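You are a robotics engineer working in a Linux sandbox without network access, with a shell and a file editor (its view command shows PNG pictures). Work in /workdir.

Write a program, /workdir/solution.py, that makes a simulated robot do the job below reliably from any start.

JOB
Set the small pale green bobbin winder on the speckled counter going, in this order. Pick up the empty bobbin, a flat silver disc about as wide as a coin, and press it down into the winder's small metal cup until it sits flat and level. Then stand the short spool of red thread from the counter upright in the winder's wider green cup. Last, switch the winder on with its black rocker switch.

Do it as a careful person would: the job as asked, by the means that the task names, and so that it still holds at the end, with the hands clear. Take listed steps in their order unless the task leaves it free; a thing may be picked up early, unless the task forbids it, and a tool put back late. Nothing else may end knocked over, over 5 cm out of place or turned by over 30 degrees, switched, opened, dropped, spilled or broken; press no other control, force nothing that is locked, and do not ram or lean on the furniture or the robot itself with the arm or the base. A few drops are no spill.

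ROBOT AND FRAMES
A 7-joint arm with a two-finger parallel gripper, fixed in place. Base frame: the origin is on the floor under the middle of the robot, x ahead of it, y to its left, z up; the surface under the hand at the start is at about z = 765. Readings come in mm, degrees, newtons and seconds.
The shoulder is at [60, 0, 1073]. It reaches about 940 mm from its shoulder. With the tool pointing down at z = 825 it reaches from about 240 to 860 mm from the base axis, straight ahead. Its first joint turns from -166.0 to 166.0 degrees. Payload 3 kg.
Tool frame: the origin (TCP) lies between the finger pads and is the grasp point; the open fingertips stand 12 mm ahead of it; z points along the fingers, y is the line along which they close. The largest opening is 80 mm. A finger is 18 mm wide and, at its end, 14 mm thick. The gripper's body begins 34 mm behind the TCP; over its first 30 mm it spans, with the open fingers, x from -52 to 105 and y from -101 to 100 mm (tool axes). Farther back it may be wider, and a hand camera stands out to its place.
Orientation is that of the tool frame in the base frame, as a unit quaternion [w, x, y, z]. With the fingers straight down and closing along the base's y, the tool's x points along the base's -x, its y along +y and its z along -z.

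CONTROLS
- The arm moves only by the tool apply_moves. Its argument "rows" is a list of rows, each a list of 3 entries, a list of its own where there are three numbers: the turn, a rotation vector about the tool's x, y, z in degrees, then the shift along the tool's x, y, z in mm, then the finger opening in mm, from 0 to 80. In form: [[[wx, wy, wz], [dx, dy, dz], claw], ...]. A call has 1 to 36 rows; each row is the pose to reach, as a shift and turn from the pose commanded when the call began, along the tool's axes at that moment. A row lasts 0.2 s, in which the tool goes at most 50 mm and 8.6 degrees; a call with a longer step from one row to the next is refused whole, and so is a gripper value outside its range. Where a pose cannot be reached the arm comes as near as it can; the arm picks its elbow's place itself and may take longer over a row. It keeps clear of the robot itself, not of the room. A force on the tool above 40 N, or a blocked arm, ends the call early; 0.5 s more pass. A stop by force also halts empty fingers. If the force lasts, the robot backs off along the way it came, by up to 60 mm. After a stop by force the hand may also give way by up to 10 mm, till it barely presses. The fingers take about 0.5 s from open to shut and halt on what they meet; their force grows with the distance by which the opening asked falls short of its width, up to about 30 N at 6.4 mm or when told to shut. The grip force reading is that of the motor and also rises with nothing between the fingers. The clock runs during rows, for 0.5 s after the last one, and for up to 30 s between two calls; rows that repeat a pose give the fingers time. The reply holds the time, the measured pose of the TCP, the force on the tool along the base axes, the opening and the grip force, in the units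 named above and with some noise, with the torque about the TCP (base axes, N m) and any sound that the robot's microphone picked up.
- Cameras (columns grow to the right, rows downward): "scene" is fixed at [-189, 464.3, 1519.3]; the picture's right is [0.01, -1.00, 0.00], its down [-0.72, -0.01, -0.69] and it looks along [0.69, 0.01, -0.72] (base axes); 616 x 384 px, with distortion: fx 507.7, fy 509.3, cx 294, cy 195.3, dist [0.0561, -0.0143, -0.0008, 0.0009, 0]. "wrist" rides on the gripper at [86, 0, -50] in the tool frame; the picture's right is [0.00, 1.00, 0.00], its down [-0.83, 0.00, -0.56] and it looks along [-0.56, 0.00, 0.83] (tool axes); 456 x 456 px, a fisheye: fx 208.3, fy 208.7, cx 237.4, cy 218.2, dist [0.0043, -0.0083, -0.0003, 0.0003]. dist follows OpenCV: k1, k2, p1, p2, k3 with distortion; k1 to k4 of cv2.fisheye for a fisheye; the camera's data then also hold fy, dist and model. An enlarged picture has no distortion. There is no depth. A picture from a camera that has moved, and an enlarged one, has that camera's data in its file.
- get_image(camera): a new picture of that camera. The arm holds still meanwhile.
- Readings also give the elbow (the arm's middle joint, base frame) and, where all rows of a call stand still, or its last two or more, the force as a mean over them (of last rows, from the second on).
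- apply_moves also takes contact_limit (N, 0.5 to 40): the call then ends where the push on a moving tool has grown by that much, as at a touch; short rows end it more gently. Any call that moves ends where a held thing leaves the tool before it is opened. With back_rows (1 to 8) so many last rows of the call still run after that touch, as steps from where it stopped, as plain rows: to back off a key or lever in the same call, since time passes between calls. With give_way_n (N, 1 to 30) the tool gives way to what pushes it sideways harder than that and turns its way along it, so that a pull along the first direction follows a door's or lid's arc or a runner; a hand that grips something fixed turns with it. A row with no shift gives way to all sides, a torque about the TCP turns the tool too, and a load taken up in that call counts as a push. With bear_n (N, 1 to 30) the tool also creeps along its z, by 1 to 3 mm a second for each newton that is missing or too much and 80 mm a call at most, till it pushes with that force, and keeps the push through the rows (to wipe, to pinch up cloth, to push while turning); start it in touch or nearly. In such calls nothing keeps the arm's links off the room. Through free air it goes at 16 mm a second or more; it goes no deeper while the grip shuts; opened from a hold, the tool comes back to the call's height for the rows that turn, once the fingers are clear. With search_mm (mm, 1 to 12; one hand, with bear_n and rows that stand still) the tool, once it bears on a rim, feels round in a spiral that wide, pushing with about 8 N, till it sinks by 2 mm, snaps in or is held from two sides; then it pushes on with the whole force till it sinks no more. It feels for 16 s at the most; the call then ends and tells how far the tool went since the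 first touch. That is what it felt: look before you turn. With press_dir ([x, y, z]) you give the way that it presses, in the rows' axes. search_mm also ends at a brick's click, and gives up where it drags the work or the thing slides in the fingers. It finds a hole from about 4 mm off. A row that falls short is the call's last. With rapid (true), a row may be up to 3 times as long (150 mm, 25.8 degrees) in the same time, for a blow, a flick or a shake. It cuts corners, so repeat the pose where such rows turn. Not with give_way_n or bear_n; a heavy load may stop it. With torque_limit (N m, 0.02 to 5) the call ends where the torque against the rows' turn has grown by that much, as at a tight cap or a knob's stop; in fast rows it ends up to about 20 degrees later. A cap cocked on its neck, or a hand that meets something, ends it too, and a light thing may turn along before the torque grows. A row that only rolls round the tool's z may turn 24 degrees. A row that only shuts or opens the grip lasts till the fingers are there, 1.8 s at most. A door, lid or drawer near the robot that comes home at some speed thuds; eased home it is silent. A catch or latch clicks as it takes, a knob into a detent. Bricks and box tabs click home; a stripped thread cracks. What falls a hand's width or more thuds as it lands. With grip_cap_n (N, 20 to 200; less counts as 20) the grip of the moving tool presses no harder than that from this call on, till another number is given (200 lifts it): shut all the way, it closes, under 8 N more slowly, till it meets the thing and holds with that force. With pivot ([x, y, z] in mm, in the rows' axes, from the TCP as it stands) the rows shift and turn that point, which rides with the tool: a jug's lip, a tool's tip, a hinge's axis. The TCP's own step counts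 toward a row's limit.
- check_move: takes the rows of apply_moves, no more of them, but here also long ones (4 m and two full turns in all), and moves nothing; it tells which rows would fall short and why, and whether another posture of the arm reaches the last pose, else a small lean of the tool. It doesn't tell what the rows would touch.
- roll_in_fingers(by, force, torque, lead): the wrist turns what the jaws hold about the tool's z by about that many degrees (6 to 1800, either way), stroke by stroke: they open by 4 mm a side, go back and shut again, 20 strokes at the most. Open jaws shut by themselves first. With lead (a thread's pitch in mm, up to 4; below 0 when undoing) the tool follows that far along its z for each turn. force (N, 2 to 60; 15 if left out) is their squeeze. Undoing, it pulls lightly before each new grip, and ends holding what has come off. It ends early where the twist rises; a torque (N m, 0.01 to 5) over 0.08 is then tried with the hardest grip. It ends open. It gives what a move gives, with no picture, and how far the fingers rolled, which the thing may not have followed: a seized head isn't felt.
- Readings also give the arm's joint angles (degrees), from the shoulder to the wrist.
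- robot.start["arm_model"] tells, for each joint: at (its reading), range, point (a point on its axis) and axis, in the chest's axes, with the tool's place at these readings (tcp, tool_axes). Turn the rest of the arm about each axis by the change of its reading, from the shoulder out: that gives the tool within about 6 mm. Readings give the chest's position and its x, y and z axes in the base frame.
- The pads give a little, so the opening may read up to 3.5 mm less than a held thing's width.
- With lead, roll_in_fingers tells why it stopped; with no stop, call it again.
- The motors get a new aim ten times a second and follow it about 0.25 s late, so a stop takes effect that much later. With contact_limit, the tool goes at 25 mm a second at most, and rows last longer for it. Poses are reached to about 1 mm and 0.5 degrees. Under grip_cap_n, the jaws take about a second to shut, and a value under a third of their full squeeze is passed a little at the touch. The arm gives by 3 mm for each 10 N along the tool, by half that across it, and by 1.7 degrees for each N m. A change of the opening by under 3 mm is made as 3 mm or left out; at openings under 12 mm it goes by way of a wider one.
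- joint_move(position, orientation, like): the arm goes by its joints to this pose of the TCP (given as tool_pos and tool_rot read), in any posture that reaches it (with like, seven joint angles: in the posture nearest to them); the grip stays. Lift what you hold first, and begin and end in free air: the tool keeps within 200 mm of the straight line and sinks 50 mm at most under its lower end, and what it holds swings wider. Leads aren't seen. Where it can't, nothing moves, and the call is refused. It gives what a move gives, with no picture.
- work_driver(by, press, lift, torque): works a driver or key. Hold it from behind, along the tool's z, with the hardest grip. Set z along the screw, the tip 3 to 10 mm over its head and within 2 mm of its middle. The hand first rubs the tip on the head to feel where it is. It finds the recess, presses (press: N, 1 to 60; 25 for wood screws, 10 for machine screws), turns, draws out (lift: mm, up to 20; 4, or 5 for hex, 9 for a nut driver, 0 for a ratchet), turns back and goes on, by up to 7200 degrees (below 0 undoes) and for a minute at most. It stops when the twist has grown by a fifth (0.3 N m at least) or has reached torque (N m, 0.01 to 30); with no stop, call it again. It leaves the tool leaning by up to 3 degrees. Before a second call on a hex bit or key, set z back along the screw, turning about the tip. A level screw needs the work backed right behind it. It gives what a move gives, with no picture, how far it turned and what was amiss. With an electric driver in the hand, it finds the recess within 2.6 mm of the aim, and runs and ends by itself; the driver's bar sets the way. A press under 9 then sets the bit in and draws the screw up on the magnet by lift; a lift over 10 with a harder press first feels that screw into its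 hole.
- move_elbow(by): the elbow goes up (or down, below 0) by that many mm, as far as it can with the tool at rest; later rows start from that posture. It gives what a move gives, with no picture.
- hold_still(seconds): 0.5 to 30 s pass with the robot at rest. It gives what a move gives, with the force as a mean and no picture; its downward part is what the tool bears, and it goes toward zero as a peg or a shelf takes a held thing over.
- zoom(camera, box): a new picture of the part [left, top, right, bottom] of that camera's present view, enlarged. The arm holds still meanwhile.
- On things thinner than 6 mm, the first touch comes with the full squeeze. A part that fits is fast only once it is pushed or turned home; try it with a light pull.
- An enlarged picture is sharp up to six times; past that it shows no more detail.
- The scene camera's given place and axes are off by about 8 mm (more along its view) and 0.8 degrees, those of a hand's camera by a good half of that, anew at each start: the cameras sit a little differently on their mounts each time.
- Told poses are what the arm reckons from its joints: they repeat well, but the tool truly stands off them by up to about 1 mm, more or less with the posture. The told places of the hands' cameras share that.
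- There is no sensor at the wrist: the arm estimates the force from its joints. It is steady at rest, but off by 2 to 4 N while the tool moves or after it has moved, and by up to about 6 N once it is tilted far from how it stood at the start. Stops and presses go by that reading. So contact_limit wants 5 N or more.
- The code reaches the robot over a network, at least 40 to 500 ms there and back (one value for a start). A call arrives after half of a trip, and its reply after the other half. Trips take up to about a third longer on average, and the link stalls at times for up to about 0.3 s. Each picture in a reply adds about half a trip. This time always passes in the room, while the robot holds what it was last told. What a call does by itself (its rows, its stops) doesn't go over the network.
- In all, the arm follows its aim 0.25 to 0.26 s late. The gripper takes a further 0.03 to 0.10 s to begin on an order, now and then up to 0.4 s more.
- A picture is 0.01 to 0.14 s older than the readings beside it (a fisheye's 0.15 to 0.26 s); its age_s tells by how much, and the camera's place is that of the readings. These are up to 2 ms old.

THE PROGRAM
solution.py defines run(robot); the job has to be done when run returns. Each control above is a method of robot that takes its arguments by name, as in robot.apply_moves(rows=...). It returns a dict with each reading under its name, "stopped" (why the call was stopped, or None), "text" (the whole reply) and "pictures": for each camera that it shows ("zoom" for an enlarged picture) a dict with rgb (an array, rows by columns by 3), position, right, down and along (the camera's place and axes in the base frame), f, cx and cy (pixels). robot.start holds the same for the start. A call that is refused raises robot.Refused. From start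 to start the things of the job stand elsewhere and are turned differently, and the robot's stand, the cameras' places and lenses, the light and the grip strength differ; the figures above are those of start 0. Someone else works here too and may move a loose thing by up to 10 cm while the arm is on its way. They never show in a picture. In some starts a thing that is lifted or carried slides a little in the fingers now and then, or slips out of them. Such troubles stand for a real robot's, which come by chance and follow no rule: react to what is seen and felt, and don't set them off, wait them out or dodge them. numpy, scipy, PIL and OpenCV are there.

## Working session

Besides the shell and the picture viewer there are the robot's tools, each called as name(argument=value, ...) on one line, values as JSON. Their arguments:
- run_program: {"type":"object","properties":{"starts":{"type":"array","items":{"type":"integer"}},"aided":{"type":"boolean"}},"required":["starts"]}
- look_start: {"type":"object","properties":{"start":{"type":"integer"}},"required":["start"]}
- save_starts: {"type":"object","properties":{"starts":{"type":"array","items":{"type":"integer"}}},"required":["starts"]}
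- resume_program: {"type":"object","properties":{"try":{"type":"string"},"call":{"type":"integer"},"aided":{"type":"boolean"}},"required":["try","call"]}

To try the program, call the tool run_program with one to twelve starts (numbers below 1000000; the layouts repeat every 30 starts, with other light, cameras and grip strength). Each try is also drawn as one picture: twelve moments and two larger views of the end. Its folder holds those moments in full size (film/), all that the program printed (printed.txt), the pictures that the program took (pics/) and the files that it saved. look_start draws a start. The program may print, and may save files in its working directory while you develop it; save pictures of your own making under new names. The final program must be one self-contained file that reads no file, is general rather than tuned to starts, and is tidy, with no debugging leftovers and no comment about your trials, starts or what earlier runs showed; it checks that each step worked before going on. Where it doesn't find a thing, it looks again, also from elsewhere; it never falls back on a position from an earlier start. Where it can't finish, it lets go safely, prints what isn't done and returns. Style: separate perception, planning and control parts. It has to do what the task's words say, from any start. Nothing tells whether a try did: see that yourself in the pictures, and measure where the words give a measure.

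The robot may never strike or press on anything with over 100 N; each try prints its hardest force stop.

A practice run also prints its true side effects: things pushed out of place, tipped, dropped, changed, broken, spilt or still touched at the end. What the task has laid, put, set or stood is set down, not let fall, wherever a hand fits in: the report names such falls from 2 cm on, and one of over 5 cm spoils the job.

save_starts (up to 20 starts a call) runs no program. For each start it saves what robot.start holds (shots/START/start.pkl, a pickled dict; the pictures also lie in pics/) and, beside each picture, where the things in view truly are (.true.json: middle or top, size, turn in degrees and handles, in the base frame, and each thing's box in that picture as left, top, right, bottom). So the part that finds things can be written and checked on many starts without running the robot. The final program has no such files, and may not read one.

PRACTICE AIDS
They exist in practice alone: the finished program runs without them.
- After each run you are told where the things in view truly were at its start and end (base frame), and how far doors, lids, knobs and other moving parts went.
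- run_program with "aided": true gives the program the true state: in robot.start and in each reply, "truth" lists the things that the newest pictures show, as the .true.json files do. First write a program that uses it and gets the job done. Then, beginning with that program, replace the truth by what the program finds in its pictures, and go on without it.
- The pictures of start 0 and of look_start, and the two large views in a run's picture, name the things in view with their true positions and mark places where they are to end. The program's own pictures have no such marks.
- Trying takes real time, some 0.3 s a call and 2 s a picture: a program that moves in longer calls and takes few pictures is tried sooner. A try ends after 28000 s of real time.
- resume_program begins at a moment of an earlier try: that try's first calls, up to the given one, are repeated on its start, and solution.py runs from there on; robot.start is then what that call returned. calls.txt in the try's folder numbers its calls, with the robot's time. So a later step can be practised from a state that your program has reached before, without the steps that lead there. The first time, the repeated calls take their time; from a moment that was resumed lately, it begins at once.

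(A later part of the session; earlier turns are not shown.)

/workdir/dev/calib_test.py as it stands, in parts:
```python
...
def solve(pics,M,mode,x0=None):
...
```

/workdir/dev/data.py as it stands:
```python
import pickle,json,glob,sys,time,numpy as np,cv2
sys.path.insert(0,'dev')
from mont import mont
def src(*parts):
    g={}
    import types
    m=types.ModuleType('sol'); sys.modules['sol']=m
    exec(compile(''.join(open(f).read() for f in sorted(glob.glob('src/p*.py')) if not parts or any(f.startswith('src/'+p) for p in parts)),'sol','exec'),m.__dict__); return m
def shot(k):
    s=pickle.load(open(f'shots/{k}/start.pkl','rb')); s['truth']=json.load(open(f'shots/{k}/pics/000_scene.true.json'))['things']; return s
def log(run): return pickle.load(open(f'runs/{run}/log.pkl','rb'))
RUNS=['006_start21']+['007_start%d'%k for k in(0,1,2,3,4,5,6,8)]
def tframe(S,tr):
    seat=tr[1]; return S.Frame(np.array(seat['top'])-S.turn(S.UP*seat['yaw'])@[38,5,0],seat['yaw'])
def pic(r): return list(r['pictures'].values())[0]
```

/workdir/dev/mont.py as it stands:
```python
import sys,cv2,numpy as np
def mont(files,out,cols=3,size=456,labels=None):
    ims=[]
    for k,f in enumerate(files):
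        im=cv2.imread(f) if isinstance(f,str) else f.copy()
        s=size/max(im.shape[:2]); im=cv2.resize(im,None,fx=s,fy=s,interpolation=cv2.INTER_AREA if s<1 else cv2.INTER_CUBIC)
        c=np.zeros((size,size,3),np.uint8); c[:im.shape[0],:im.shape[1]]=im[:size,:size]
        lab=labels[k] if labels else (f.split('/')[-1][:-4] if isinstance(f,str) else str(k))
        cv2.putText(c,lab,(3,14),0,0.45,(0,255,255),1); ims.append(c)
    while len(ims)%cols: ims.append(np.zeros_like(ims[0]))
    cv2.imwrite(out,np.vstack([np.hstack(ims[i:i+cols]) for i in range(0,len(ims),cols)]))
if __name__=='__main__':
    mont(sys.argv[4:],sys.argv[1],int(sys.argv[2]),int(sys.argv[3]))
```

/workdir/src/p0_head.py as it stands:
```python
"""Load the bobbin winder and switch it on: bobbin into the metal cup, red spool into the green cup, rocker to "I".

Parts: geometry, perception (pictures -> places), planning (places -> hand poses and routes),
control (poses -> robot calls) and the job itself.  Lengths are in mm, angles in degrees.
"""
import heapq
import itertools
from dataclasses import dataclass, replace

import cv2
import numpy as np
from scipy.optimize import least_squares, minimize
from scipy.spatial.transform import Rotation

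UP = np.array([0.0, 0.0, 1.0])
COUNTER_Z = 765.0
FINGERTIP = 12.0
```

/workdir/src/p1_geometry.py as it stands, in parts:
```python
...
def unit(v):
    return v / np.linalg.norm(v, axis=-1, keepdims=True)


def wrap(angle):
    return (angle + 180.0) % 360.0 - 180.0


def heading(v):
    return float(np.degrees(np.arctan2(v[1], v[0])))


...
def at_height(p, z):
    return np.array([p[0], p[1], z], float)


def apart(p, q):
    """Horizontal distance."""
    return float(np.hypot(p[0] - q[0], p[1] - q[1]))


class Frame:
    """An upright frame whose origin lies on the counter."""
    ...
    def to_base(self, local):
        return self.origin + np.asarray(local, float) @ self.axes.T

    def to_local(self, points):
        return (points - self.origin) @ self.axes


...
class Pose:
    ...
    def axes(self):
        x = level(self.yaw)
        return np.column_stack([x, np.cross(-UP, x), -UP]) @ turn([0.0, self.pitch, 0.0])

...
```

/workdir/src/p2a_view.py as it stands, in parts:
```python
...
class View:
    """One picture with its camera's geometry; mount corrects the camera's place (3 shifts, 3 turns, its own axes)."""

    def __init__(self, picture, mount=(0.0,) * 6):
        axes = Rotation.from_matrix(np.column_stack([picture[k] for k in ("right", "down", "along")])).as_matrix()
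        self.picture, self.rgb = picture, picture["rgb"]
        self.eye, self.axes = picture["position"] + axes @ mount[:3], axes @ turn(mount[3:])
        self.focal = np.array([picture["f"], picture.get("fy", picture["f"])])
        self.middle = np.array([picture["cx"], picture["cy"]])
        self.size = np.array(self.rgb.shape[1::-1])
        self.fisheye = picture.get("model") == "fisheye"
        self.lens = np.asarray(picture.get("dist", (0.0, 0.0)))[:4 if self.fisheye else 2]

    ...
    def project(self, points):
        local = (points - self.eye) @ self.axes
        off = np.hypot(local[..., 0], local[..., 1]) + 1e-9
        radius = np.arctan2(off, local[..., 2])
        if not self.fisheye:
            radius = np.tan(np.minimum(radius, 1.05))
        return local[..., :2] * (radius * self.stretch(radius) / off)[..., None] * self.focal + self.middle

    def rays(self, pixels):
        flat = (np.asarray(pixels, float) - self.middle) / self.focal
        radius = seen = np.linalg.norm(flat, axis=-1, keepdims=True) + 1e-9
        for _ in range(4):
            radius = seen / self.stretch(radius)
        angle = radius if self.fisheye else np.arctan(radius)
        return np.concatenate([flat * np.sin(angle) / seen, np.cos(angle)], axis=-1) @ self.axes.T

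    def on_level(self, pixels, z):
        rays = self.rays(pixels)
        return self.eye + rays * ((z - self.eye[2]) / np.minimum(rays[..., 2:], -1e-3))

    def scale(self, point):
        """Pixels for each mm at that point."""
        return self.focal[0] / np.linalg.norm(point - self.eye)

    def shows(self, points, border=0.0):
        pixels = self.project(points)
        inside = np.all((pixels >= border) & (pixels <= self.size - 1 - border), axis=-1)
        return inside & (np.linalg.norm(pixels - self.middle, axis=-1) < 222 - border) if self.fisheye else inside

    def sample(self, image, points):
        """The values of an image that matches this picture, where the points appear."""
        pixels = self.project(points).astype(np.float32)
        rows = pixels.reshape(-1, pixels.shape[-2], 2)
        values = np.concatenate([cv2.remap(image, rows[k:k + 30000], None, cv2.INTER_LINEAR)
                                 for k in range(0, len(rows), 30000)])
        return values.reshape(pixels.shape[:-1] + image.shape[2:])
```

View /workdir/m0.png

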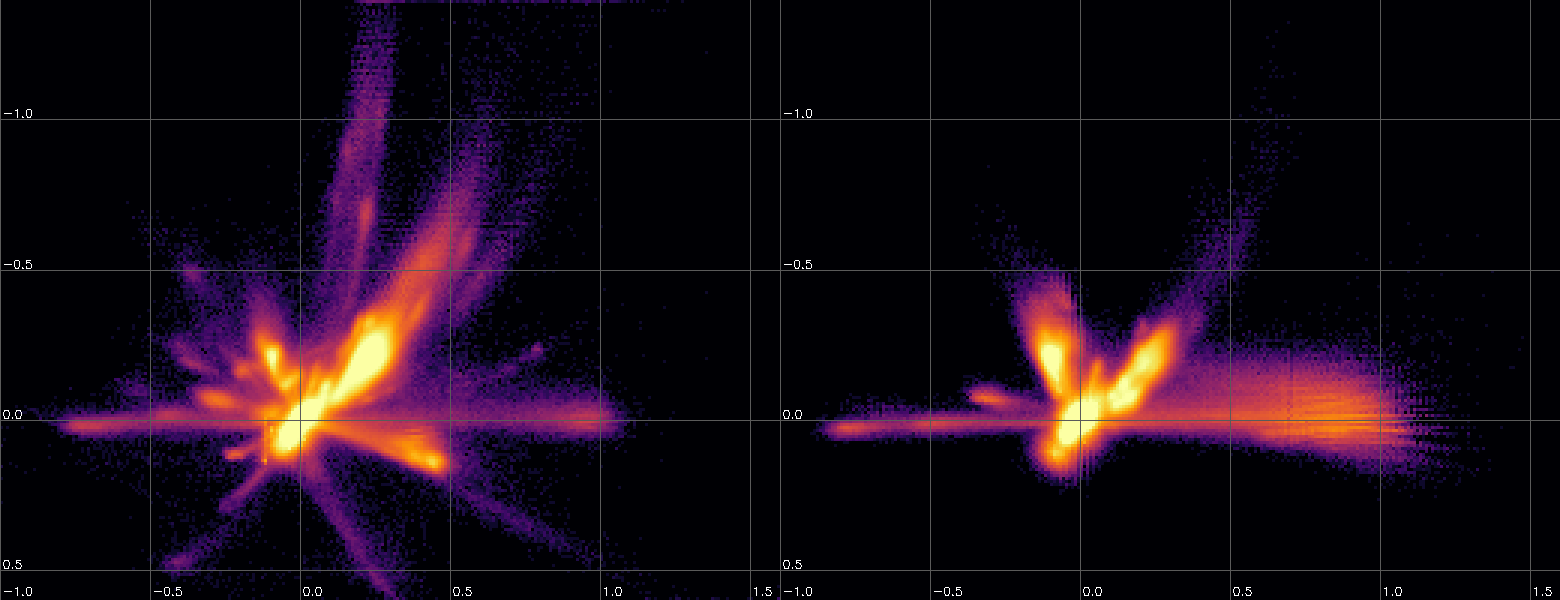

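```bash
cd /workdir && cat > src/p1b_things.py <<'E'


# ======================================================================================================
# The things of the job
# ======================================================================================================

@dataclass(frozen=True, eq=False)
class Cup:
    """A holder on the winder, in the winder's frame (x to its right, y to its back, z from the counter)."""
    x: float
    y: float
    floor: float
    rim: float
    inner: float
    outer: float

    @property
    def rings(self):
        return ((0.0, self.inner), (0.0, self.outer))

    def at(self, z):
        return np.array([self.x, self.y, z])


@dataclass(frozen=True, eq=False)
class Kind:
    """A round thing: its size, the cup it belongs in, and how far above its foot the TCP takes it."""
    name: str
    radius: float
    height: float
    cup: Cup = None
    grip_height: float = 0.0


@dataclass(frozen=True, eq=False)
class Thing:
    """A round thing somewhere; its axis runs from its foot to its top."""
    kind: Kind
    centre: np.ndarray
    axis: np.ndarray

    @property
    def foot(self):
        return self.centre - self.axis * self.kind.height / 2

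    @property
    def tilt(self):
        return float(np.degrees(np.arccos(np.clip(self.axis[2], -1, 1))))

    def circles(self, rings, count=16):
        return circles(self.centre, self.axis, rings, count)

    def surface(self):
        half, radius = self.kind.height / 2, self.kind.radius
        return self.circles([(z, radius) for z in (-half, 0, half)], 12).reshape(-1, 3)

    def seen_from(self, pose):
        return replace(self, centre=(self.centre - pose.p) @ pose.axes, axis=self.axis @ pose.axes)

    def carried_by(self, pose):
        return replace(self, centre=pose.p + pose.axes @ self.centre, axis=pose.axes @ self.axis)


METAL_CUP = Cup(38.0, 5.0, floor=46.0, rim=50.0, inner=12.5, outer=14.0)
GREEN_CUP = Cup(-35.0, 10.0, floor=43.0, rim=58.0, inner=16.0, outer=19.0)
BOBBIN = Kind("bobbin", 10.3, 11.7, METAL_CUP, grip_height=19.6)
SPOOL = Kind("red spool", 14.0, 42.0, GREEN_CUP, grip_height=31.0)
TEAL_SPOOL = Kind("teal spool", 14.0, 42.0)
WINDER_HALF, WINDER_TOP = np.array([65.0, 45.0]), 43.0
ROCKER_ON_END, LAMP = np.array([0.0, -33.0, 52.0]), np.array([42.0, -45.0, 22.0])
E
cat >> src/p1_geometry.py <<'E'


def circles(centres, axes, rings, count):
    """Points on rings, given as (height along the axis, radius), round each centre: (..., ring, point, 3)."""
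    across = unit(np.cross(axes, (0.6, 0.0, 0.8) if abs(axes[..., 2]).max() < 0.5 else (0.8, 0.6, 1e-3)))
    angles = np.linspace(0, 2 * np.pi, count, endpoint=False)
    local = np.array([np.column_stack([r * np.cos(angles), r * np.sin(angles), np.full(count, z)]) for z, r in rings])
    frames = np.stack([across, np.cross(axes, across), axes], axis=-2)
    return centres[..., None, None, :] + local @ frames[..., None, :, :]


def lattice(*ticks):
    """All combinations of the ticks, one in each row."""
    return np.stack(np.meshgrid(*ticks, indexing="ij"), axis=-1).reshape(-1, len(ticks)).astype(float)


def around(reach, step):
    count = int(round(reach / step))
    return np.arange(-count, count + 1) * step
E
python - <<'E'
import re
s=open('/workdir/src/p1_geometry.py').read()
s=s.replace("across = unit(np.cross(axes, (0.6, 0.0, 0.8) if abs(axes[..., 2]).max() < 0.5 else (0.8, 0.6, 1e-3)))","across = unit(np.cross(axes, (0.81, 0.53, -0.25)))")
open('/workdir/src/p1_geometry.py','w').write(s)
s=open('/workdir/src/p2a_view.py').read()
s=s.replace('''    def __init__(self, picture, mount=(0.0,) * 6):''','''    def __init__(self, picture, mount=(0.0,) * 6, cast=None):''')
s=s.replace('''    """One picture with its camera's geometry; mount corrects the camera's place (3 shifts, 3 turns, its own axes)."""''','''    """One picture with its camera's geometry.

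    mount corrects the camera's given place: three shifts and three turns in its own axes. cast is its tint of grey.
    """''')
s=s.replace('''        self.picture, self.rgb = picture, picture["rgb"]
''','''        self.rgb, self.cast = picture["rgb"], cast
''')
s+='''
    @cached_property
    def tint(self):
        """Red and blue against green on a log scale, with the camera's cast taken out."""
        logs = np.log(cv2.GaussianBlur(self.rgb.astype(np.float32), (0, 0), 0.7) + 4.0)
        tint = logs[..., ::2] - logs[..., 1:2]
        if self.cast is None:
            brightest = self.rgb.max(axis=2)
            self.cast = np.median(tint[(brightest > 60) & (brightest < 245) & (abs(tint).max(axis=2) < 0.25)], axis=0)
        return tint - self.cast

    def likeness(self, colour):
        """From 0 to 1, how much each pixel has the colour, given as (tint, tolerance of the hue)."""
        tint, tolerance = np.float32(colour[0]), colour[1]
        along, across = self.tint @ tint / (tint @ tint), self.tint @ (tint[::-1] * (1, -1)) / (tint @ tint)
        pure = np.clip(3.0 - 2.0 * abs(across) / (tolerance * np.maximum(along, 0.3)), 0, 1)
        return (np.clip((along - 0.3) / 0.3, 0, 1) * pure * (self.rgb.max(axis=2) > 22)).astype(np.float32)

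    def blobs(self, colour, z):
        """Patches of the colour as (middle, area in mm2), as if they lay level at that height; the largest first."""
        count, _, stats, middles = cv2.connectedComponentsWithStats(np.uint8(self.likeness(colour) > 0.5))
        found = []
        for pixels, middle in zip(stats[1:, cv2.CC_STAT_AREA], middles[1:]):
            if pixels >= 4 and self.rays(middle)[2] < -0.25:
                point, right, down = self.on_level(middle + np.array([(0, 0), (1, 0), (0, 1)]), z)
                found.append((point, pixels * abs(np.cross(right - point, down - point)[2])))
        return sorted(found, key=lambda blob: -blob[1])
'''
open('/workdir/src/p2a_view.py','w').write(s)
s=open('/workdir/src/p0_head.py').read()
s=s.replace("from dataclasses import dataclass, replace\n","from dataclasses import dataclass, replace\nfrom functools import cached_property\n")
open('/workdir/src/p0_head.py','w').write(s)
E
cat > src/p2b_find.py <<'E'


# ======================================================================================================
# Perception: things
# ======================================================================================================

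PALE_GREEN, RED, TEAL = ((-0.10, -0.22), 0.4), ((0.9, 0.0), 0.22), ((-0.7, 0.02), 0.15)
PINK, ORANGE = ((0.44, 0.14), 0.2), ((0.45, -0.42), 0.3)


def climb(score, start, steps):
    """The parameters near the start with the highest score, and that score."""
    start, steps = np.asarray(start, float), np.asarray(steps, float)
    result = minimize(lambda x: -score(start + x * steps), np.zeros(len(start)), method="Nelder-Mead",
                      options={"initial_simplex": np.eye(len(start) + 1, len(start), -1), "xatol": 0.02, "fatol": 1e-3})
    return start + result.x * steps, -float(result.fun)


def find_winder(view):
    """The winder's frame and a score (a good one is over 1.3), by its green outline, its rocker and its metal cup."""
    green = cv2.GaussianBlur(view.likeness(PALE_GREEN), (0, 0), 1.0)
    sides = np.linspace(-0.8, 0.8, 5)
    edge = np.vstack([lattice(sides, (-1, 1)), lattice((-1, 1), sides)])
    outlines = [np.column_stack([edge * (WINDER_HALF + grow), np.full(20, z)]) for grow in (-7, 5) for z in (12, 38)]
    marks = [lattice((-4, 4), np.linspace(-34, -16, 5), (52,)), circles(METAL_CUP.at(49), UP, [(0, 9)], 10)[0]]
    model = np.vstack(outlines + marks)

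    def score(places):
        cos, sin = np.cos(np.radians(places[:, 2:])), np.sin(np.radians(places[:, 2:]))
        x, y, z = model.T
        points = np.stack([places[:, :1] + cos * x - sin * y, places[:, 1:2] + sin * x + cos * y,
                           COUNTER_Z + z + 0 * cos], axis=-1)
        seen = view.sample(green, points).reshape(-1, 5, 20)
        inside, outside = seen[:, :2].min(axis=1).mean(axis=1), seen[:, 2:4].min(axis=1).mean(axis=1)
        return (inside - outside) * (2.0 - seen[:, 4].mean(axis=1))

    best = (None, 0.0)
    for middle, _ in [blob for blob in view.blobs(PALE_GREEN, COUNTER_Z + 32) if 3000 < blob[1] < 30000][:3]:
        places = lattice(middle[0] + around(24, 4), middle[1] + around(24, 4), np.arange(-180, 180, 6))
        place, value = climb(lambda place: score(place[None])[0], places[score(places).argmax()], (3, 3, 4))
        best = max(best, (Frame(place, place[2]), value), key=lambda found: found[1])
    return best
E
python - <<'E'
import sys; sys.path.insert(0,'dev')
from data import *
S=src('p0','p1','p2')
np.set_printoptions(precision=2,suppress=True,linewidth=200)
for cam in('scene','wrist'):
  R=[];t=time.time()
  for k in range(90):
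    s=shot(k); F=tframe(S,s['truth']); f,sc=S.find_winder(S.View(s['pictures'][cam]))
    R.append((k,sc,S.apart(f.origin,F.origin),S.wrap(f.yaw-F.yaw)) if f else (k,0,999,0))
  R=np.array(R); good=(R[:,2]<45)&(abs(R[:,3])<12); print(cam,time.time()-t,good.sum(),'good score',np.percentile(R[good,1],[0,5,50]),'err',np.percentile(R[good,2],[50,95,100]),np.percentile(abs(R[good,3]),[50,95,100])); print(R[~good&(R[:,1]>0.6)])
E
```

```text
scene 18.030922651290894 88 good score [0.92 1.11 1.51] err [11.77 28.12 36.84] [1.62 3.43 4.67]
[[47.    1.25 48.2   0.93]]
wrist 13.721652746200562 73 good score [0.67 0.71 1.08] err [ 8.34 17.88 35.18] [1.09 2.95 5.21]
[[  22.      0.81   12.38  178.2 ]
 [  27.      0.96   11.53  178.16]
 [  29.      0.76   14.49 -172.05]
 [  39.      0.82    9.06 -179.2 ]
 [  43.      0.71   21.69  151.08]
 [  45.      0.8     5.34 -175.24]
 [  46.      0.98    1.85  179.02]
 [  51.      0.82    9.65 -174.34]
 [  63.      0.85   16.87 -178.65]
 [  68.      0.81   24.64   83.97]
 [  78.      0.89    9.78 -179.46]]
```

```bash
cd /workdir && python - <<'E'
import sys; sys.path.insert(0,'dev')
from data import *
S=src('p0','p1','p2')
np.set_printoptions(precision=2,suppress=True,linewidth=200)
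ims=[];lab=[]
for k in range(90):
    s=shot(k); F=tframe(S,s['truth']); v=S.View(s['pictures']['scene']); f,sc=S.find_winder(v)
    if sc<1.15:
        u=v.project(F.to_base([0,0,30])); c=lambda im:cv2.getRectSubPix(im,(100,100),tuple(map(float,u)))
        ims+=[c(v.rgb)[...,::-1],cv2.cvtColor((c(v.likeness(S.PALE_GREEN))*255).astype(np.uint8),8)]; lab+=[f'{k} {sc:.2f}','']
mont(ims,'m0.png',8,200,lab)
for run in RUNS:
    L=log(run); F=tframe(S,L[0][2]['truth']); cast={c:(lambda v:(v.tint,v.cast)[1])(S.View(p)) for c,p in L[0][2]['pictures'].items()}; o=[]
    for n,k,r,t in L[1:]:
        if t in('scene_winder','survey','cal','winder','end') and r['pictures']:
            f,sc=S.find_winder(S.View(pic(r),cast=cast[k['camera']])); o.append('%s %.2f %.0f %.0f|'%(t[:3],sc,S.apart(f.origin,F.origin),S.wrap(f.yaw-F.yaw)) if f else 'none')
    print(run,*o)
E
```

```text
006_start21 sce 1.46 9 4| sur 1.34 25 -2| cal 1.54 16 -1| cal 1.50 16 2| cal 1.85 5 1| win 1.90 5 0| end 1.79 7 1|
007_start0 sce 1.80 24 -2| sur 1.37 8 -2| cal 1.65 3 -2| cal 1.61 8 2| cal 1.88 2 1| win 1.90 3 0|
007_start1 sce 2.00 5 3| sur 1.34 11 -3| cal 1.66 8 -2| cal 1.57 10 1| cal 1.87 7 1| win 1.90 8 -3| end 1.57 7 3|
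007_start2 sce 1.75 16 -3| sur 1.37 6 -2| cal 1.68 3 -3| cal 1.59 4 1| cal 1.89 3 -0| win 1.90 2 1| end 1.60 1 -3|
007_start3 sce 1.94 5 6| sur 1.33 2 -1| cal 1.63 4 -2| cal 1.59 1 1| cal 1.82 3 1| win 1.90 5 -4| end 1.58 5 -4|
007_start4 sce 1.83 35 -2| sur 1.31 11 -1| cal 1.53 16 -2| cal 1.46 5 1| cal 1.70 7 1| win 1.87 7 0|
007_start5 sce 1.72 22 -5| sur 1.24 7 -0| cal 1.66 2 -3| cal 1.53 5 0| cal 1.88 3 -2| win 1.90 3 -3|
007_start6 sce 1.83 5 4| sur 1.40 7 -3| cal 1.69 5 -3| cal 1.63 3 2| cal 1.89 4 2| win 1.90 5 -1| end 1.40 6 4|
007_start8 sce 1.90 4 -0| sur 1.43 3 -1| cal 1.69 4 -3| cal 1.59 6 1| cal 1.86 1 -2| win 1.90 2 -2| end 1.49 3 -5|
```

View /workdir/m0.png

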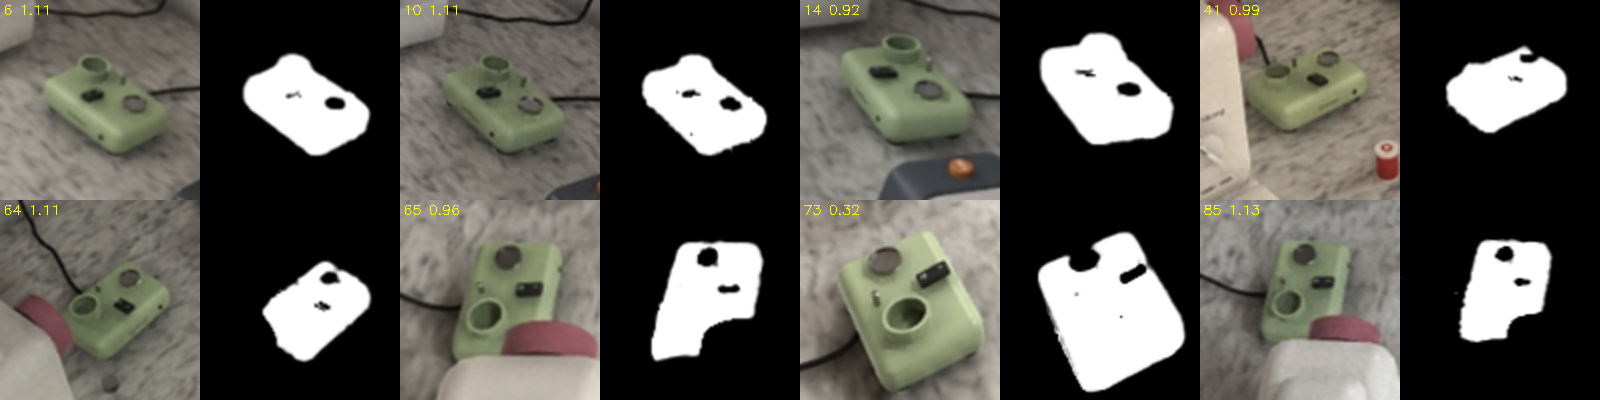

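```bash
cd /workdir && python - <<'E'
s=open('/workdir/src/p2b_find.py').read()
s=s.replace("if 3000 < blob[1] < 30000][:3]:","if 3000 < blob[1] < 45000][:4]:")
s=s.replace("""        places = lattice(middle[0] + around(24, 4), middle[1] + around(24, 4), np.arange(-180, 180, 6))
""","""        places = lattice(middle[0] + around(28, 4), middle[1] + around(28, 4), heading(middle) - 90 + around(78, 6))
""")
s+='''

class Edges:
    """Scores how well circles in space lie on the sharp edges of a picture, whatever their contrast."""

    def __init__(self, view, blur=1.4):
        logs = np.log(view.rgb.astype(np.float32) + 12.0)
        crisp = cv2.GaussianBlur(logs, (0, 0), blur) - cv2.GaussianBlur(logs, (0, 0), 2 * blur)
        gx, gy = cv2.Sobel(crisp, -1, 1, 0), cv2.Sobel(crisp, -1, 0, 1)
        xx, yy, xy = (gx * gx).sum(axis=2), (gy * gy).sum(axis=2), (gx * gy).sum(axis=2)
        floor = 4.0 * np.median((xx + yy)[view.rgb.max(axis=2) > 15]) + 1e-6
        self.view, self.field = view, np.dstack([yy - xx, -2 * xy]) / (xx + yy + floor)[..., None]

    def fit(self, centres, axes, rings, count=40):
        """For each centre and axis, the sum over the rings of the share that runs along an edge."""
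        scores = []
        for k in range(0, len(centres), 4000):
            points = circles(centres[k:k + 4000], axes if axes.ndim == 1 else axes[k:k + 4000], rings, count)
            pixels = self.view.project(points).astype(np.float32)
            tx, ty = np.moveaxis(np.roll(pixels, 1, axis=2) - np.roll(pixels, -1, axis=2), -1, 0)
            field = cv2.remap(self.field, pixels.reshape(len(pixels), -1, 2), None, cv2.INTER_LINEAR).reshape(pixels.shape)
            along = (field[..., 0] * (tx * tx - ty * ty) + field[..., 1] * 2 * tx * ty) / (tx * tx + ty * ty + 1e-9)
            scores.append(along.mean(axis=2).sum(axis=1))
        return np.concatenate(scores)


def find_level(view, rings, near, reach):
    """The place at the height of near, within reach of it, where level rings fit best, and its score."""
    step = max(1.5 / view.scale(near), reach / 40)
    places = near + lattice(around(reach, step), around(reach, step), (0,))
    rough = places[Edges(view, max(1.4, 0.9 * step * view.scale(near))).fit(places, UP, rings).argmax()]
    edges = Edges(view)
    places = rough + lattice(around(step, step / 4), around(step, step / 4), (0,))
    rough = places[edges.fit(places, UP, rings).argmax()]
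    place, score = climb(lambda xy: edges.fit(at_height(xy, near[2])[None], UP, rings, 80)[0], rough[:2], (0.3, 0.3))
    return at_height(place, near[2]), score


def calibrate(pictures, bench):
    """The correction of the hand camera's mount that makes the counter's speckles agree between the pictures."""
    xs, ys, half = np.arange(-170.0, 190.0), np.arange(-410.0, 150.0), 16
    grid = bench.to_base(lattice(xs, ys, (0,))).reshape(len(xs), len(ys), 3)
    beside_winder = (abs(xs)[:, None] > 80) | (abs(ys) > 70)

    def speckles(view):
        logs = np.log(view.sample(view.rgb, grid).mean(axis=2, dtype=np.float32) + 5.0)
        usable = view.shows(grid, 15) & (view.project(grid)[..., 1] < view.middle[1] + 47) & beside_winder
        usable &= unit(view.eye - grid)[..., 2] > 0.6
        return (cv2.GaussianBlur(logs, (0, 0), 1.2) - cv2.GaussianBlur(logs, (0, 0), 5),
                cv2.erode(np.uint8(usable), np.ones((2 * half + 3,) * 2), borderValue=0))

    def matches(views, reach):
        maps, wide, found = [speckles(view) for view in views], half + reach, []
        spots = lattice(range(wide, len(xs) - wide, 22), range(wide, len(ys) - wide, 22)).astype(int)
        for a, b in itertools.combinations(range(len(views)), 2):
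            for i, j in spots[(maps[a][1] & maps[b][1])[tuple(spots.T)] > 0]:
                likeness = cv2.matchTemplate(maps[b][0][i - wide:i + wide + 1, j - wide:j + wide + 1],
                                             maps[a][0][i - half:i + half + 1, j - half:j + half + 1], cv2.TM_CCOEFF_NORMED)
                peak = np.array(np.unravel_index(likeness.argmax(), likeness.shape))
                if likeness.max() > 0.8 and 0 < peak.min() and peak.max() < 2 * reach:
                    top = likeness[peak[0] - 1:peak[0] + 2, peak[1] - 1:peak[1] + 2]
                    twist = (top[2, 2] + top[0, 0] - top[0, 2] - top[2, 0]) / 4
                    bend = [[top[0, 1] + top[2, 1] - 2 * top[1, 1], twist], [twist, top[1, 0] + top[1, 2] - 2 * top[1, 1]]]
                    shift = peak - reach - np.linalg.solve(bend, [(top[2, 1] - top[0, 1]) / 2, (top[1, 2] - top[1, 0]) / 2])
                    found.append((a, *views[a].project(grid[i, j]),
                                  b, *views[b].project(grid[i, j] + bench.axes[:, :2] @ shift)))
        return np.reshape(found, (-1, 2, 3))

    def mismatch(mount, pairs):
        points = np.zeros(pairs.shape)
        for k, picture in enumerate(pictures):
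            mine = pairs[..., 0] == k
            points[mine] = View(picture, mount).on_level(pairs[mine, 1:], COUNTER_Z)
        return np.r_[(points[:, 0, :2] - points[:, 1, :2]).ravel(), 0.01 * mount]

    mount = np.zeros(6)
    for reach in (22, 3):
        pairs = matches([View(picture, mount) for picture in pictures], reach)
        result = least_squares(mismatch, mount, loss="soft_l1", f_scale=0.3, args=(pairs,))
        mount = result.x
    return mount if len(pairs) >= 30 and np.median(abs(result.fun)) < 0.6 else None
'''
open('/workdir/src/p2b_find.py','w').write(s)
E
cat >> dev/data.py <<'E'
import os
def mount_of(S,run,L=None):
    f=f'runs/{run}/mount.npy'
    if not os.path.exists(f):
        L=L or log(run); F=tframe(S,L[0][2]['truth'])
        np.save(f,S.calibrate([r['pictures']['wrist'] for n,k,r,t in L if 'wrist' in r.get('pictures',{})][:8],F))
    return np.load(f)
def cast_of(S,L):
    v=S.View(L[0][2]['pictures']['wrist']); v.tint; return v.cast
E
python - <<'E'
import sys; sys.path.insert(0,'dev')
from data import *
S=src('p0','p1','p2')
np.set_printoptions(precision=2,suppress=True,linewidth=200)
s=shot(73); print(S.find_winder(S.View(s['pictures']['scene']))[1])
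for run in RUNS:
    L=log(run); F=tframe(S,L[0][2]['truth']); m=mount_of(S,run,L); t=time.time()
    P=[r['pictures']['wrist'] for n,k,r,t in L if t in('survey','cal') and r['pictures']]
    m2=S.calibrate(P,F); dt=time.time()-t; m3=S.calibrate([P[0],P[2],P[3]],F)
    print(run,m,m2-m,m3-m,'%.1fs'%dt)
    for n,k,r,t in L[1:]:
        if t=='winder' and r['pictures']:
            v=S.View(pic(r),m); t0=time.time(); o=[]
            for cup in(S.METAL_CUP,S.GREEN_CUP):
                p,sc=S.find_level(v,cup.rings,F.to_base(cup.at(cup.rim))+[3,-4,0],10); o.append(p); print('    cup',F.to_local(p),'%.2f'%sc,end='')
            print('  dist %.2f'%S.apart(*o),'%.2fs'%(time.time()-t0))
E
```

```text
0.3716607391834259
006_start21 [-1.43  4.58 -9.25 -1.01  0.29  0.45] [-0.18  0.11 -0.21  0.01  0.04 -0.11] [ 0.6  -0.2  -1.84 -0.   -0.09 -0.03] 0.9s
    cup [37.49  1.95 50.  ] 1.48    cup [-35.5    8.42  58.  ] 1.73  dist 73.28 0.13s
007_start0 [-1.7  -0.03 -5.22 -0.42  0.02  0.11] [ 0.07  0.03 -0.24  0.02  0.01 -0.15] [ 0.59 -0.29 -0.65 -0.01 -0.08 -0.13] 0.8s
    cup [37.73  3.45 50.  ] 1.18    cup [-34.86  10.14  58.  ] 1.52  dist 72.90 0.14s
007_start1 [-0.97  4.28 -0.61 -0.45  0.01  0.23] [ 0.05  0.37 -0.07  0.06 -0.01 -0.04] [ 0.22 -0.23 -0.94 -0.02 -0.05 -0.1 ] 0.8s
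    cup [38.88  3.68 50.  ] 1.29    cup [-33.67   9.98  58.  ] 1.65  dist 72.82 0.13s
007_start2 [ 2.31 -0.6  -3.02 -0.42  0.04 -0.19] [-0.06  0.14  0.12  0.04  0.02 -0.12] [ 0.73 -0.08 -0.93  0.03 -0.12 -0.12] 0.8s
    cup [37.17  3.9  50.  ] 1.21    cup [-35.29  10.28  58.  ] 1.63  dist 72.74 0.14s
007_start3 [-1.44  0.62  4.59  0.06 -0.07 -0.1 ] [ 0.22 -0.31 -0.22 -0.06 -0.03 -0.08] [ 0.39 -0.64 -0.69 -0.1  -0.07  0.02] 0.8s
    cup [37.79  4.09 50.  ] 1.18    cup [-34.67  10.37  58.  ] 1.62  dist 72.73 0.13s
007_start4 [  5.75  -4.4  -16.    -0.23   0.31   0.16] [ 0.15  0.07  0.09  0.02 -0.02 -0.06] [ 0.81 -0.31 -0.71 -0.01 -0.13  0.01] 0.9s
    cup [39.11  3.75 50.  ] 1.45    cup [-34.09  10.33  58.  ] 1.77  dist 73.50 0.12s
007_start5 [ 0.08 -0.89  4.7  -0.42  0.51 -0.2 ] [ 0.07  0.61 -0.41  0.14  0.03 -0.19] [ 0.57 -0.26 -2.01  0.02 -0.09 -0.27] 0.7s
    cup [38.61  2.65 50.  ] 1.26    cup [-34.3   9.2  58. ] 1.62  dist 73.21 0.13s
007_start6 [ 0.52  0.84 -2.47 -0.46  0.18  0.04] [ 0.22  0.25  0.04  0.05 -0.02  0.01] [ 0.17 -0.15 -0.45 -0.01 -0.02 -0.05] 0.8s
    cup [36.85  4.25 50.  ] 1.51    cup [-36.13  10.77  58.  ] 1.77  dist 73.27 0.12s
007_start8 [-0.5  -3.2   6.03 -0.29  0.17  0.05] [ 0.15  0.09  0.08  0.01 -0.04  0.08] [ 0.77  0.12 -0.38  0.05 -0.14  0.15] 0.7s
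    cup [37.35  3.71 50.  ] 1.23    cup [-34.86  10.03  58.  ] 1.65  dist 72.49 0.13s
```

```bash
cd /workdir && cat >> dev/data.py <<'E'
def overlay(v,pts,centre=None,half=None,size=400):
    """pts: (rings,N,3)"""
    im=v.rgb[...,::-1].copy(); u0=np.zeros(2); k=size/456
    if centre is not None:
        h=half*v.scale(centre); u0=v.project(centre)-h; k=size/(2*h)
    im=cv2.warpAffine(im,np.array([[k,0,-k*u0[0]],[0,k,-k*u0[1]]]),(size,size),flags=cv2.INTER_CUBIC)
    for u in ((v.project(pts.reshape(-1,3))-u0)*k): cv2.circle(im,(int(u[0]*16),int(u[1]*16)),16,(0,255,255),-1,cv2.LINE_AA,4)
    return im
E
python - <<'E'
import sys; sys.path.insert(0,'dev')
from data import *
S=src('p0','p1','p2')
np.set_printoptions(precision=2,suppress=True,linewidth=200)
d=[]
for k in range(90):
    t=shot(k)['truth']; d.append((np.array(t[1]['top'])-t[3]['top'])@tframe(S,t).axes)
print(np.mean(d,0),np.std(d,0))
ims=[]
for run in RUNS[:4]:
    L=log(run); F=tframe(S,L[0][2]['truth']); m=mount_of(S,run,L)
    for n,k,r,t in L[1:]:
        if t=='winder' and r['pictures']:
            v=S.View(pic(r),m)
            for cup in(S.METAL_CUP,S.GREEN_CUP):
                p,sc=S.find_level(v,cup.rings,F.to_base(cup.at(cup.rim))+[3,-4,0],10); ims.append(overlay(v,S.circles(p,S.UP,cup.rings,24),p,24))
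mont(ims,'m0.png',4,400)
E
```

```text
[72.88 -4.98  3.  ] [0.14 0.13 0.  ]
```

View /workdir/m0.png

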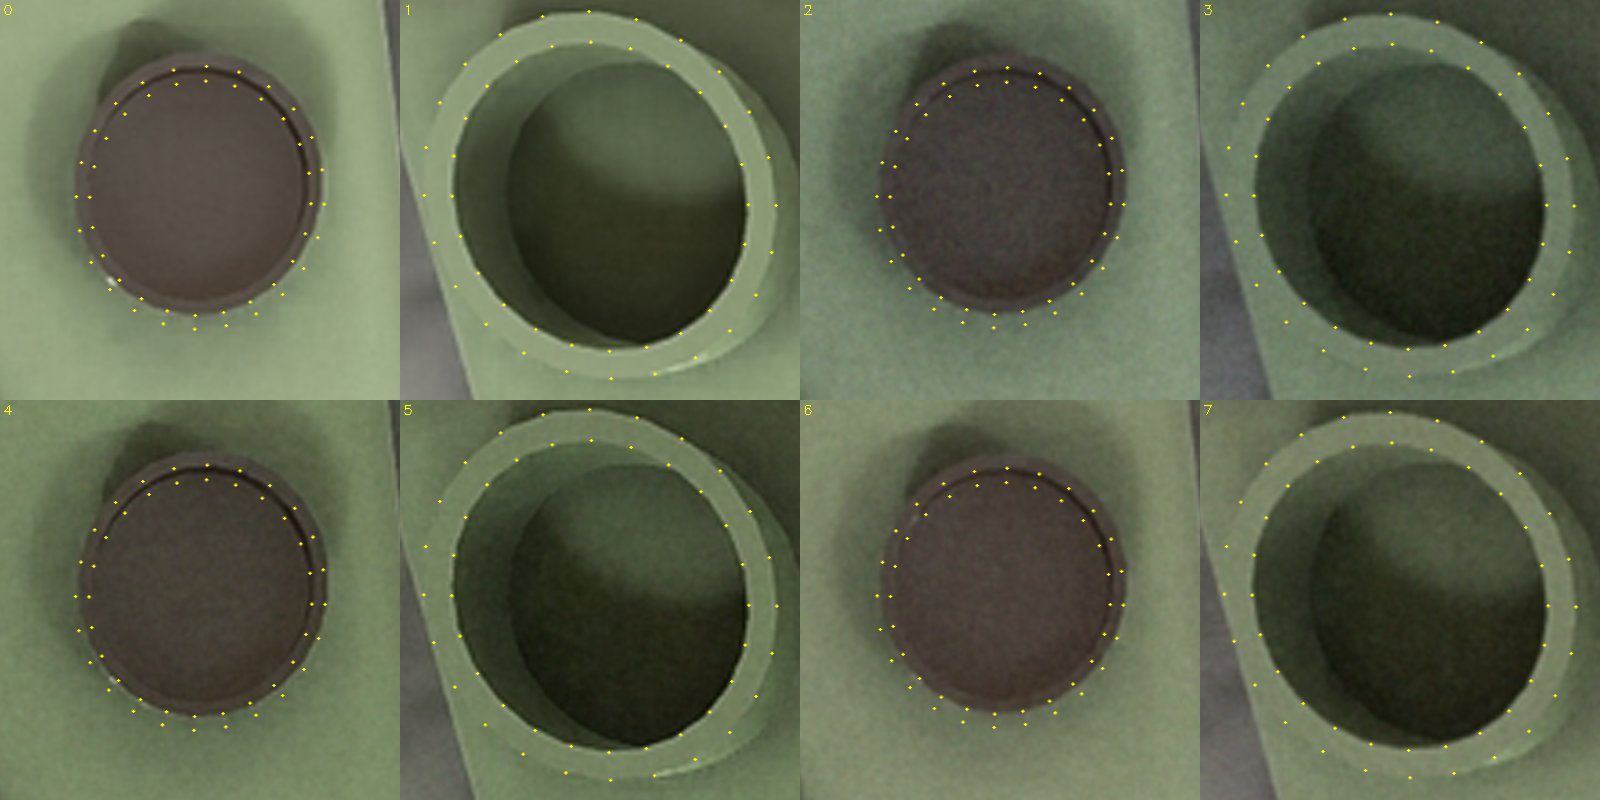

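```bash
cd /workdir && python - <<'E'
import sys; sys.path.insert(0,'dev')
from data import *
S=src('p0','p1','p2')
np.set_printoptions(precision=2,suppress=True,linewidth=200)
ims=[]
for run in RUNS:
    L=log(run); F=tframe(S,L[0][2]['truth']); m=mount_of(S,run,L)
    for n,k,r,t in L[1:]:
        if t=='winder' and r['pictures']:
            v=S.View(pic(r),m,cast_of(S,L)); cup=S.METAL_CUP; g=S.lattice(S.around(3,.1),S.around(3,.1),(0,)); P=F.to_base(cup.at(50)+g)
            pg,_=S.find_level(v,S.GREEN_CUP.rings,F.to_base(S.GREEN_CUP.at(58)),8); off=F.to_local(pg)-S.GREEN_CUP.at(58); o=[]
            for rings in (cup.rings,((0,14),),((0,13.8),(0,12.5))):
                s=S.Edges(v).fit(P,S.UP,rings); o.append('%s %.2f'%((g[s.argmax()]-off)[:2],s.max()))
                if len(ims)<6: ims.append(cv2.applyColorMap((s.reshape(61,61)/s.max()*255).clip(0,255).astype(np.uint8),cv2.COLORMAP_INFERNO))
            v2=S.View(dict(pic(r),rgb=np.repeat((v.likeness(S.PALE_GREEN)*150+50).astype(np.uint8)[...,None],3,2)),m)
            s=S.Edges(v2,2).fit(P,S.UP,((0,14),)); o.append('%s %.2f'%((g[s.argmax()]-off)[:2],s.max()))
            print(run,*o,sep=' | ')
mont(ims,'m0.png',6,250)
E
```

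```text
006_start21 | [-0.19 -1.44] 1.48 | [ 0.21 -0.04] 0.80 | [-0.19 -1.44] 1.47 | [ 0.11 -0.14] 0.99
007_start0 | [-0.42 -1.59] 1.17 | [ 0.08 -0.29] 0.75 | [ 0.08 -0.19] 1.15 | [ 0.18 -0.39] 0.97
007_start1 | [-0.93 -0.98] 1.32 | [0.27 0.02] 0.76 | [-0.83 -0.98] 1.34 | [0.07 0.32] 0.99
007_start2 | [-0.5  -1.39] 1.23 | [0.2  0.01] 0.65 | [-0.6  -1.19] 1.23 | [-0.1  -0.09] 0.98
007_start3 | [-0.43 -1.38] 1.18 | [0.17 0.12] 0.75 | [-0.53 -1.28] 1.18 | [-0.03  0.42] 0.98
007_start4 | [-1.02 -0.74] 1.45 | [ 0.08 -0.04] 0.81 | [-0.82 -0.34] 1.44 | [0.38 0.26] 0.99
007_start5 | [-0.59 -1.49] 1.26 | [ 0.01 -0.09] 0.67 | [-0.49 -1.49] 1.28 | [-0.39  0.01] 0.99
007_start6 | [-0.27 -1.47] 1.54 | [0.13 0.03] 0.79 | [-0.17 -1.47] 1.55 | [ 0.33 -0.07] 0.99
007_start8 | [0.06 0.17] 1.26 | [ 0.06 -0.03] 0.78 | [0.06 0.07] 1.27 | [0.06 0.37] 0.99
```

```bash
cd /workdir && python - <<'E'
s=open('/workdir/src/p1b_things.py').read()
s=s.replace('''    inner: float
    outer: float

    @property
    def rings(self):
        return ((0.0, self.inner), (0.0, self.outer))
''','''    inner: float
    outer: float
''')
open('/workdir/src/p1b_things.py','w').write(s)
E
cat > src/p2c_spool.py <<'E'


class Thread:
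    """Scores how well a spool in space explains the coloured thread and label in a picture."""
    THREAD, FLANGE, LABEL, HOLE = 12.5, 3.0, 6.8, 2.8

    def __init__(self, view, colour=RED):
        self.view, self.seen = view, view.likeness(colour)
        self.total = float(self.seen.sum())

    def overlap(self, centre, axis):
        half, inner = SPOOL.height / 2, SPOOL.height / 2 - self.FLANGE
        ahead = (self.view.eye - centre) @ axis
        end = np.sign(ahead)
        rings = [(-inner, self.THREAD), (inner, self.THREAD), (end * inner, SPOOL.radius - 0.3),
                 (end * half, SPOOL.radius - 0.3), (half, self.LABEL), (half, self.HOLE)]
        pixels = np.int32(16 * self.view.project(circles(centre, axis, rings, 24)).clip(-2000, 2000))
        layers = [(pixels[:2], 1, True), (pixels[2:4], 0, abs(ahead) > inner),
                  (pixels[4], 1, ahead > half), (pixels[5], 0, ahead > half)]
        drawn = np.zeros(self.seen.shape, np.uint8)
        for outline, value, visible in layers:
            if visible:
                cv2.fillConvexPoly(drawn, cv2.convexHull(outline.reshape(-1, 2)), value, shift=4)
        area = cv2.countNonZero(drawn)
        both = cv2.mean(self.seen, drawn)[0] * area
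        return both / (area + self.total - both + 1e-6)
E
python - <<'E'
import sys; sys.path.insert(0,'dev')
from data import *
S=src('p0','p1','p2')
np.set_printoptions(precision=2,suppress=True,linewidth=200)
D=[]
for run in RUNS:
    L=log(run); F=tframe(S,L[0][2]['truth']); m=mount_of(S,run,L); cast=cast_of(S,L)
    for n,k,r,t in L[1:]:
        if t in('spool_hover','spool_grasp') and r['pictures']:
            v=S.View(pic(r),m,cast); c=np.array(r['truth'][2]['centre']); c[2]=786; T=S.Thread(v); t0=time.time()
            x,sc=S.climb(lambda x:T.overlap(S.at_height(x,786),S.UP),c[:2],(1,1)); print(run,t,x-c[:2],'%.3f %.2fs'%(sc,time.time()-t0)); D.append((T,x))
def total(p):
    S.Thread.THREAD,S.Thread.FLANGE,S.Thread.LABEL,S.Thread.HOLE=p
    return np.mean([S.climb(lambda x:T.overlap(S.at_height(x,786),S.UP),x,(.3,.3))[1] for T,x in D[::3]])
p,sc=S.climb(lambda p:total(p)*10,(12.5,3,6.8,2.8),(.3,.5,.3,.3)); print(p,sc)
ims=[]
for T,x in D[:4]:
    ims.append(overlay(T.view,S.circles(S.at_height(x,786),S.UP,[(21,14),(21,p[2]),(21,p[3]),(-21+p[1],p[0]),(-21,14)],24))); ims.append(cv2.cvtColor((T.seen*255).astype(np.uint8),8))
mont(ims,'m0.png',4,400)
E
```

```text
006_start21 spool_hover [-1.51 -1.56] 0.823 0.04s
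006_start21 spool_grasp [-1.9  -0.94] 0.820 0.01s
007_start1 spool_hover [ 0.51 -1.64] 0.817 0.01s
007_start1 spool_grasp [ 0.89 -1.28] 0.825 0.01s
007_start2 spool_hover [-1.14  0.11] 0.831 0.01s
007_start2 spool_grasp [-1.28 -0.21] 0.835 0.01s
007_start3 spool_hover [-0.33 -1.39] 0.860 0.01s
007_start3 spool_grasp [ 0.8  -0.88] 0.862 0.01s
007_start6 spool_hover [-0.61  0.58] 0.830 0.01s
007_start6 spool_grasp [-0.59  0.85] 0.856 0.01s
007_start8 spool_hover [-0.19 -0.62] 0.832 0.01s
007_start8 spool_grasp [-0.06 -0.61] 0.837 0.01s
[12.15  4.43  6.66  2.87] 9.116664274625856
```

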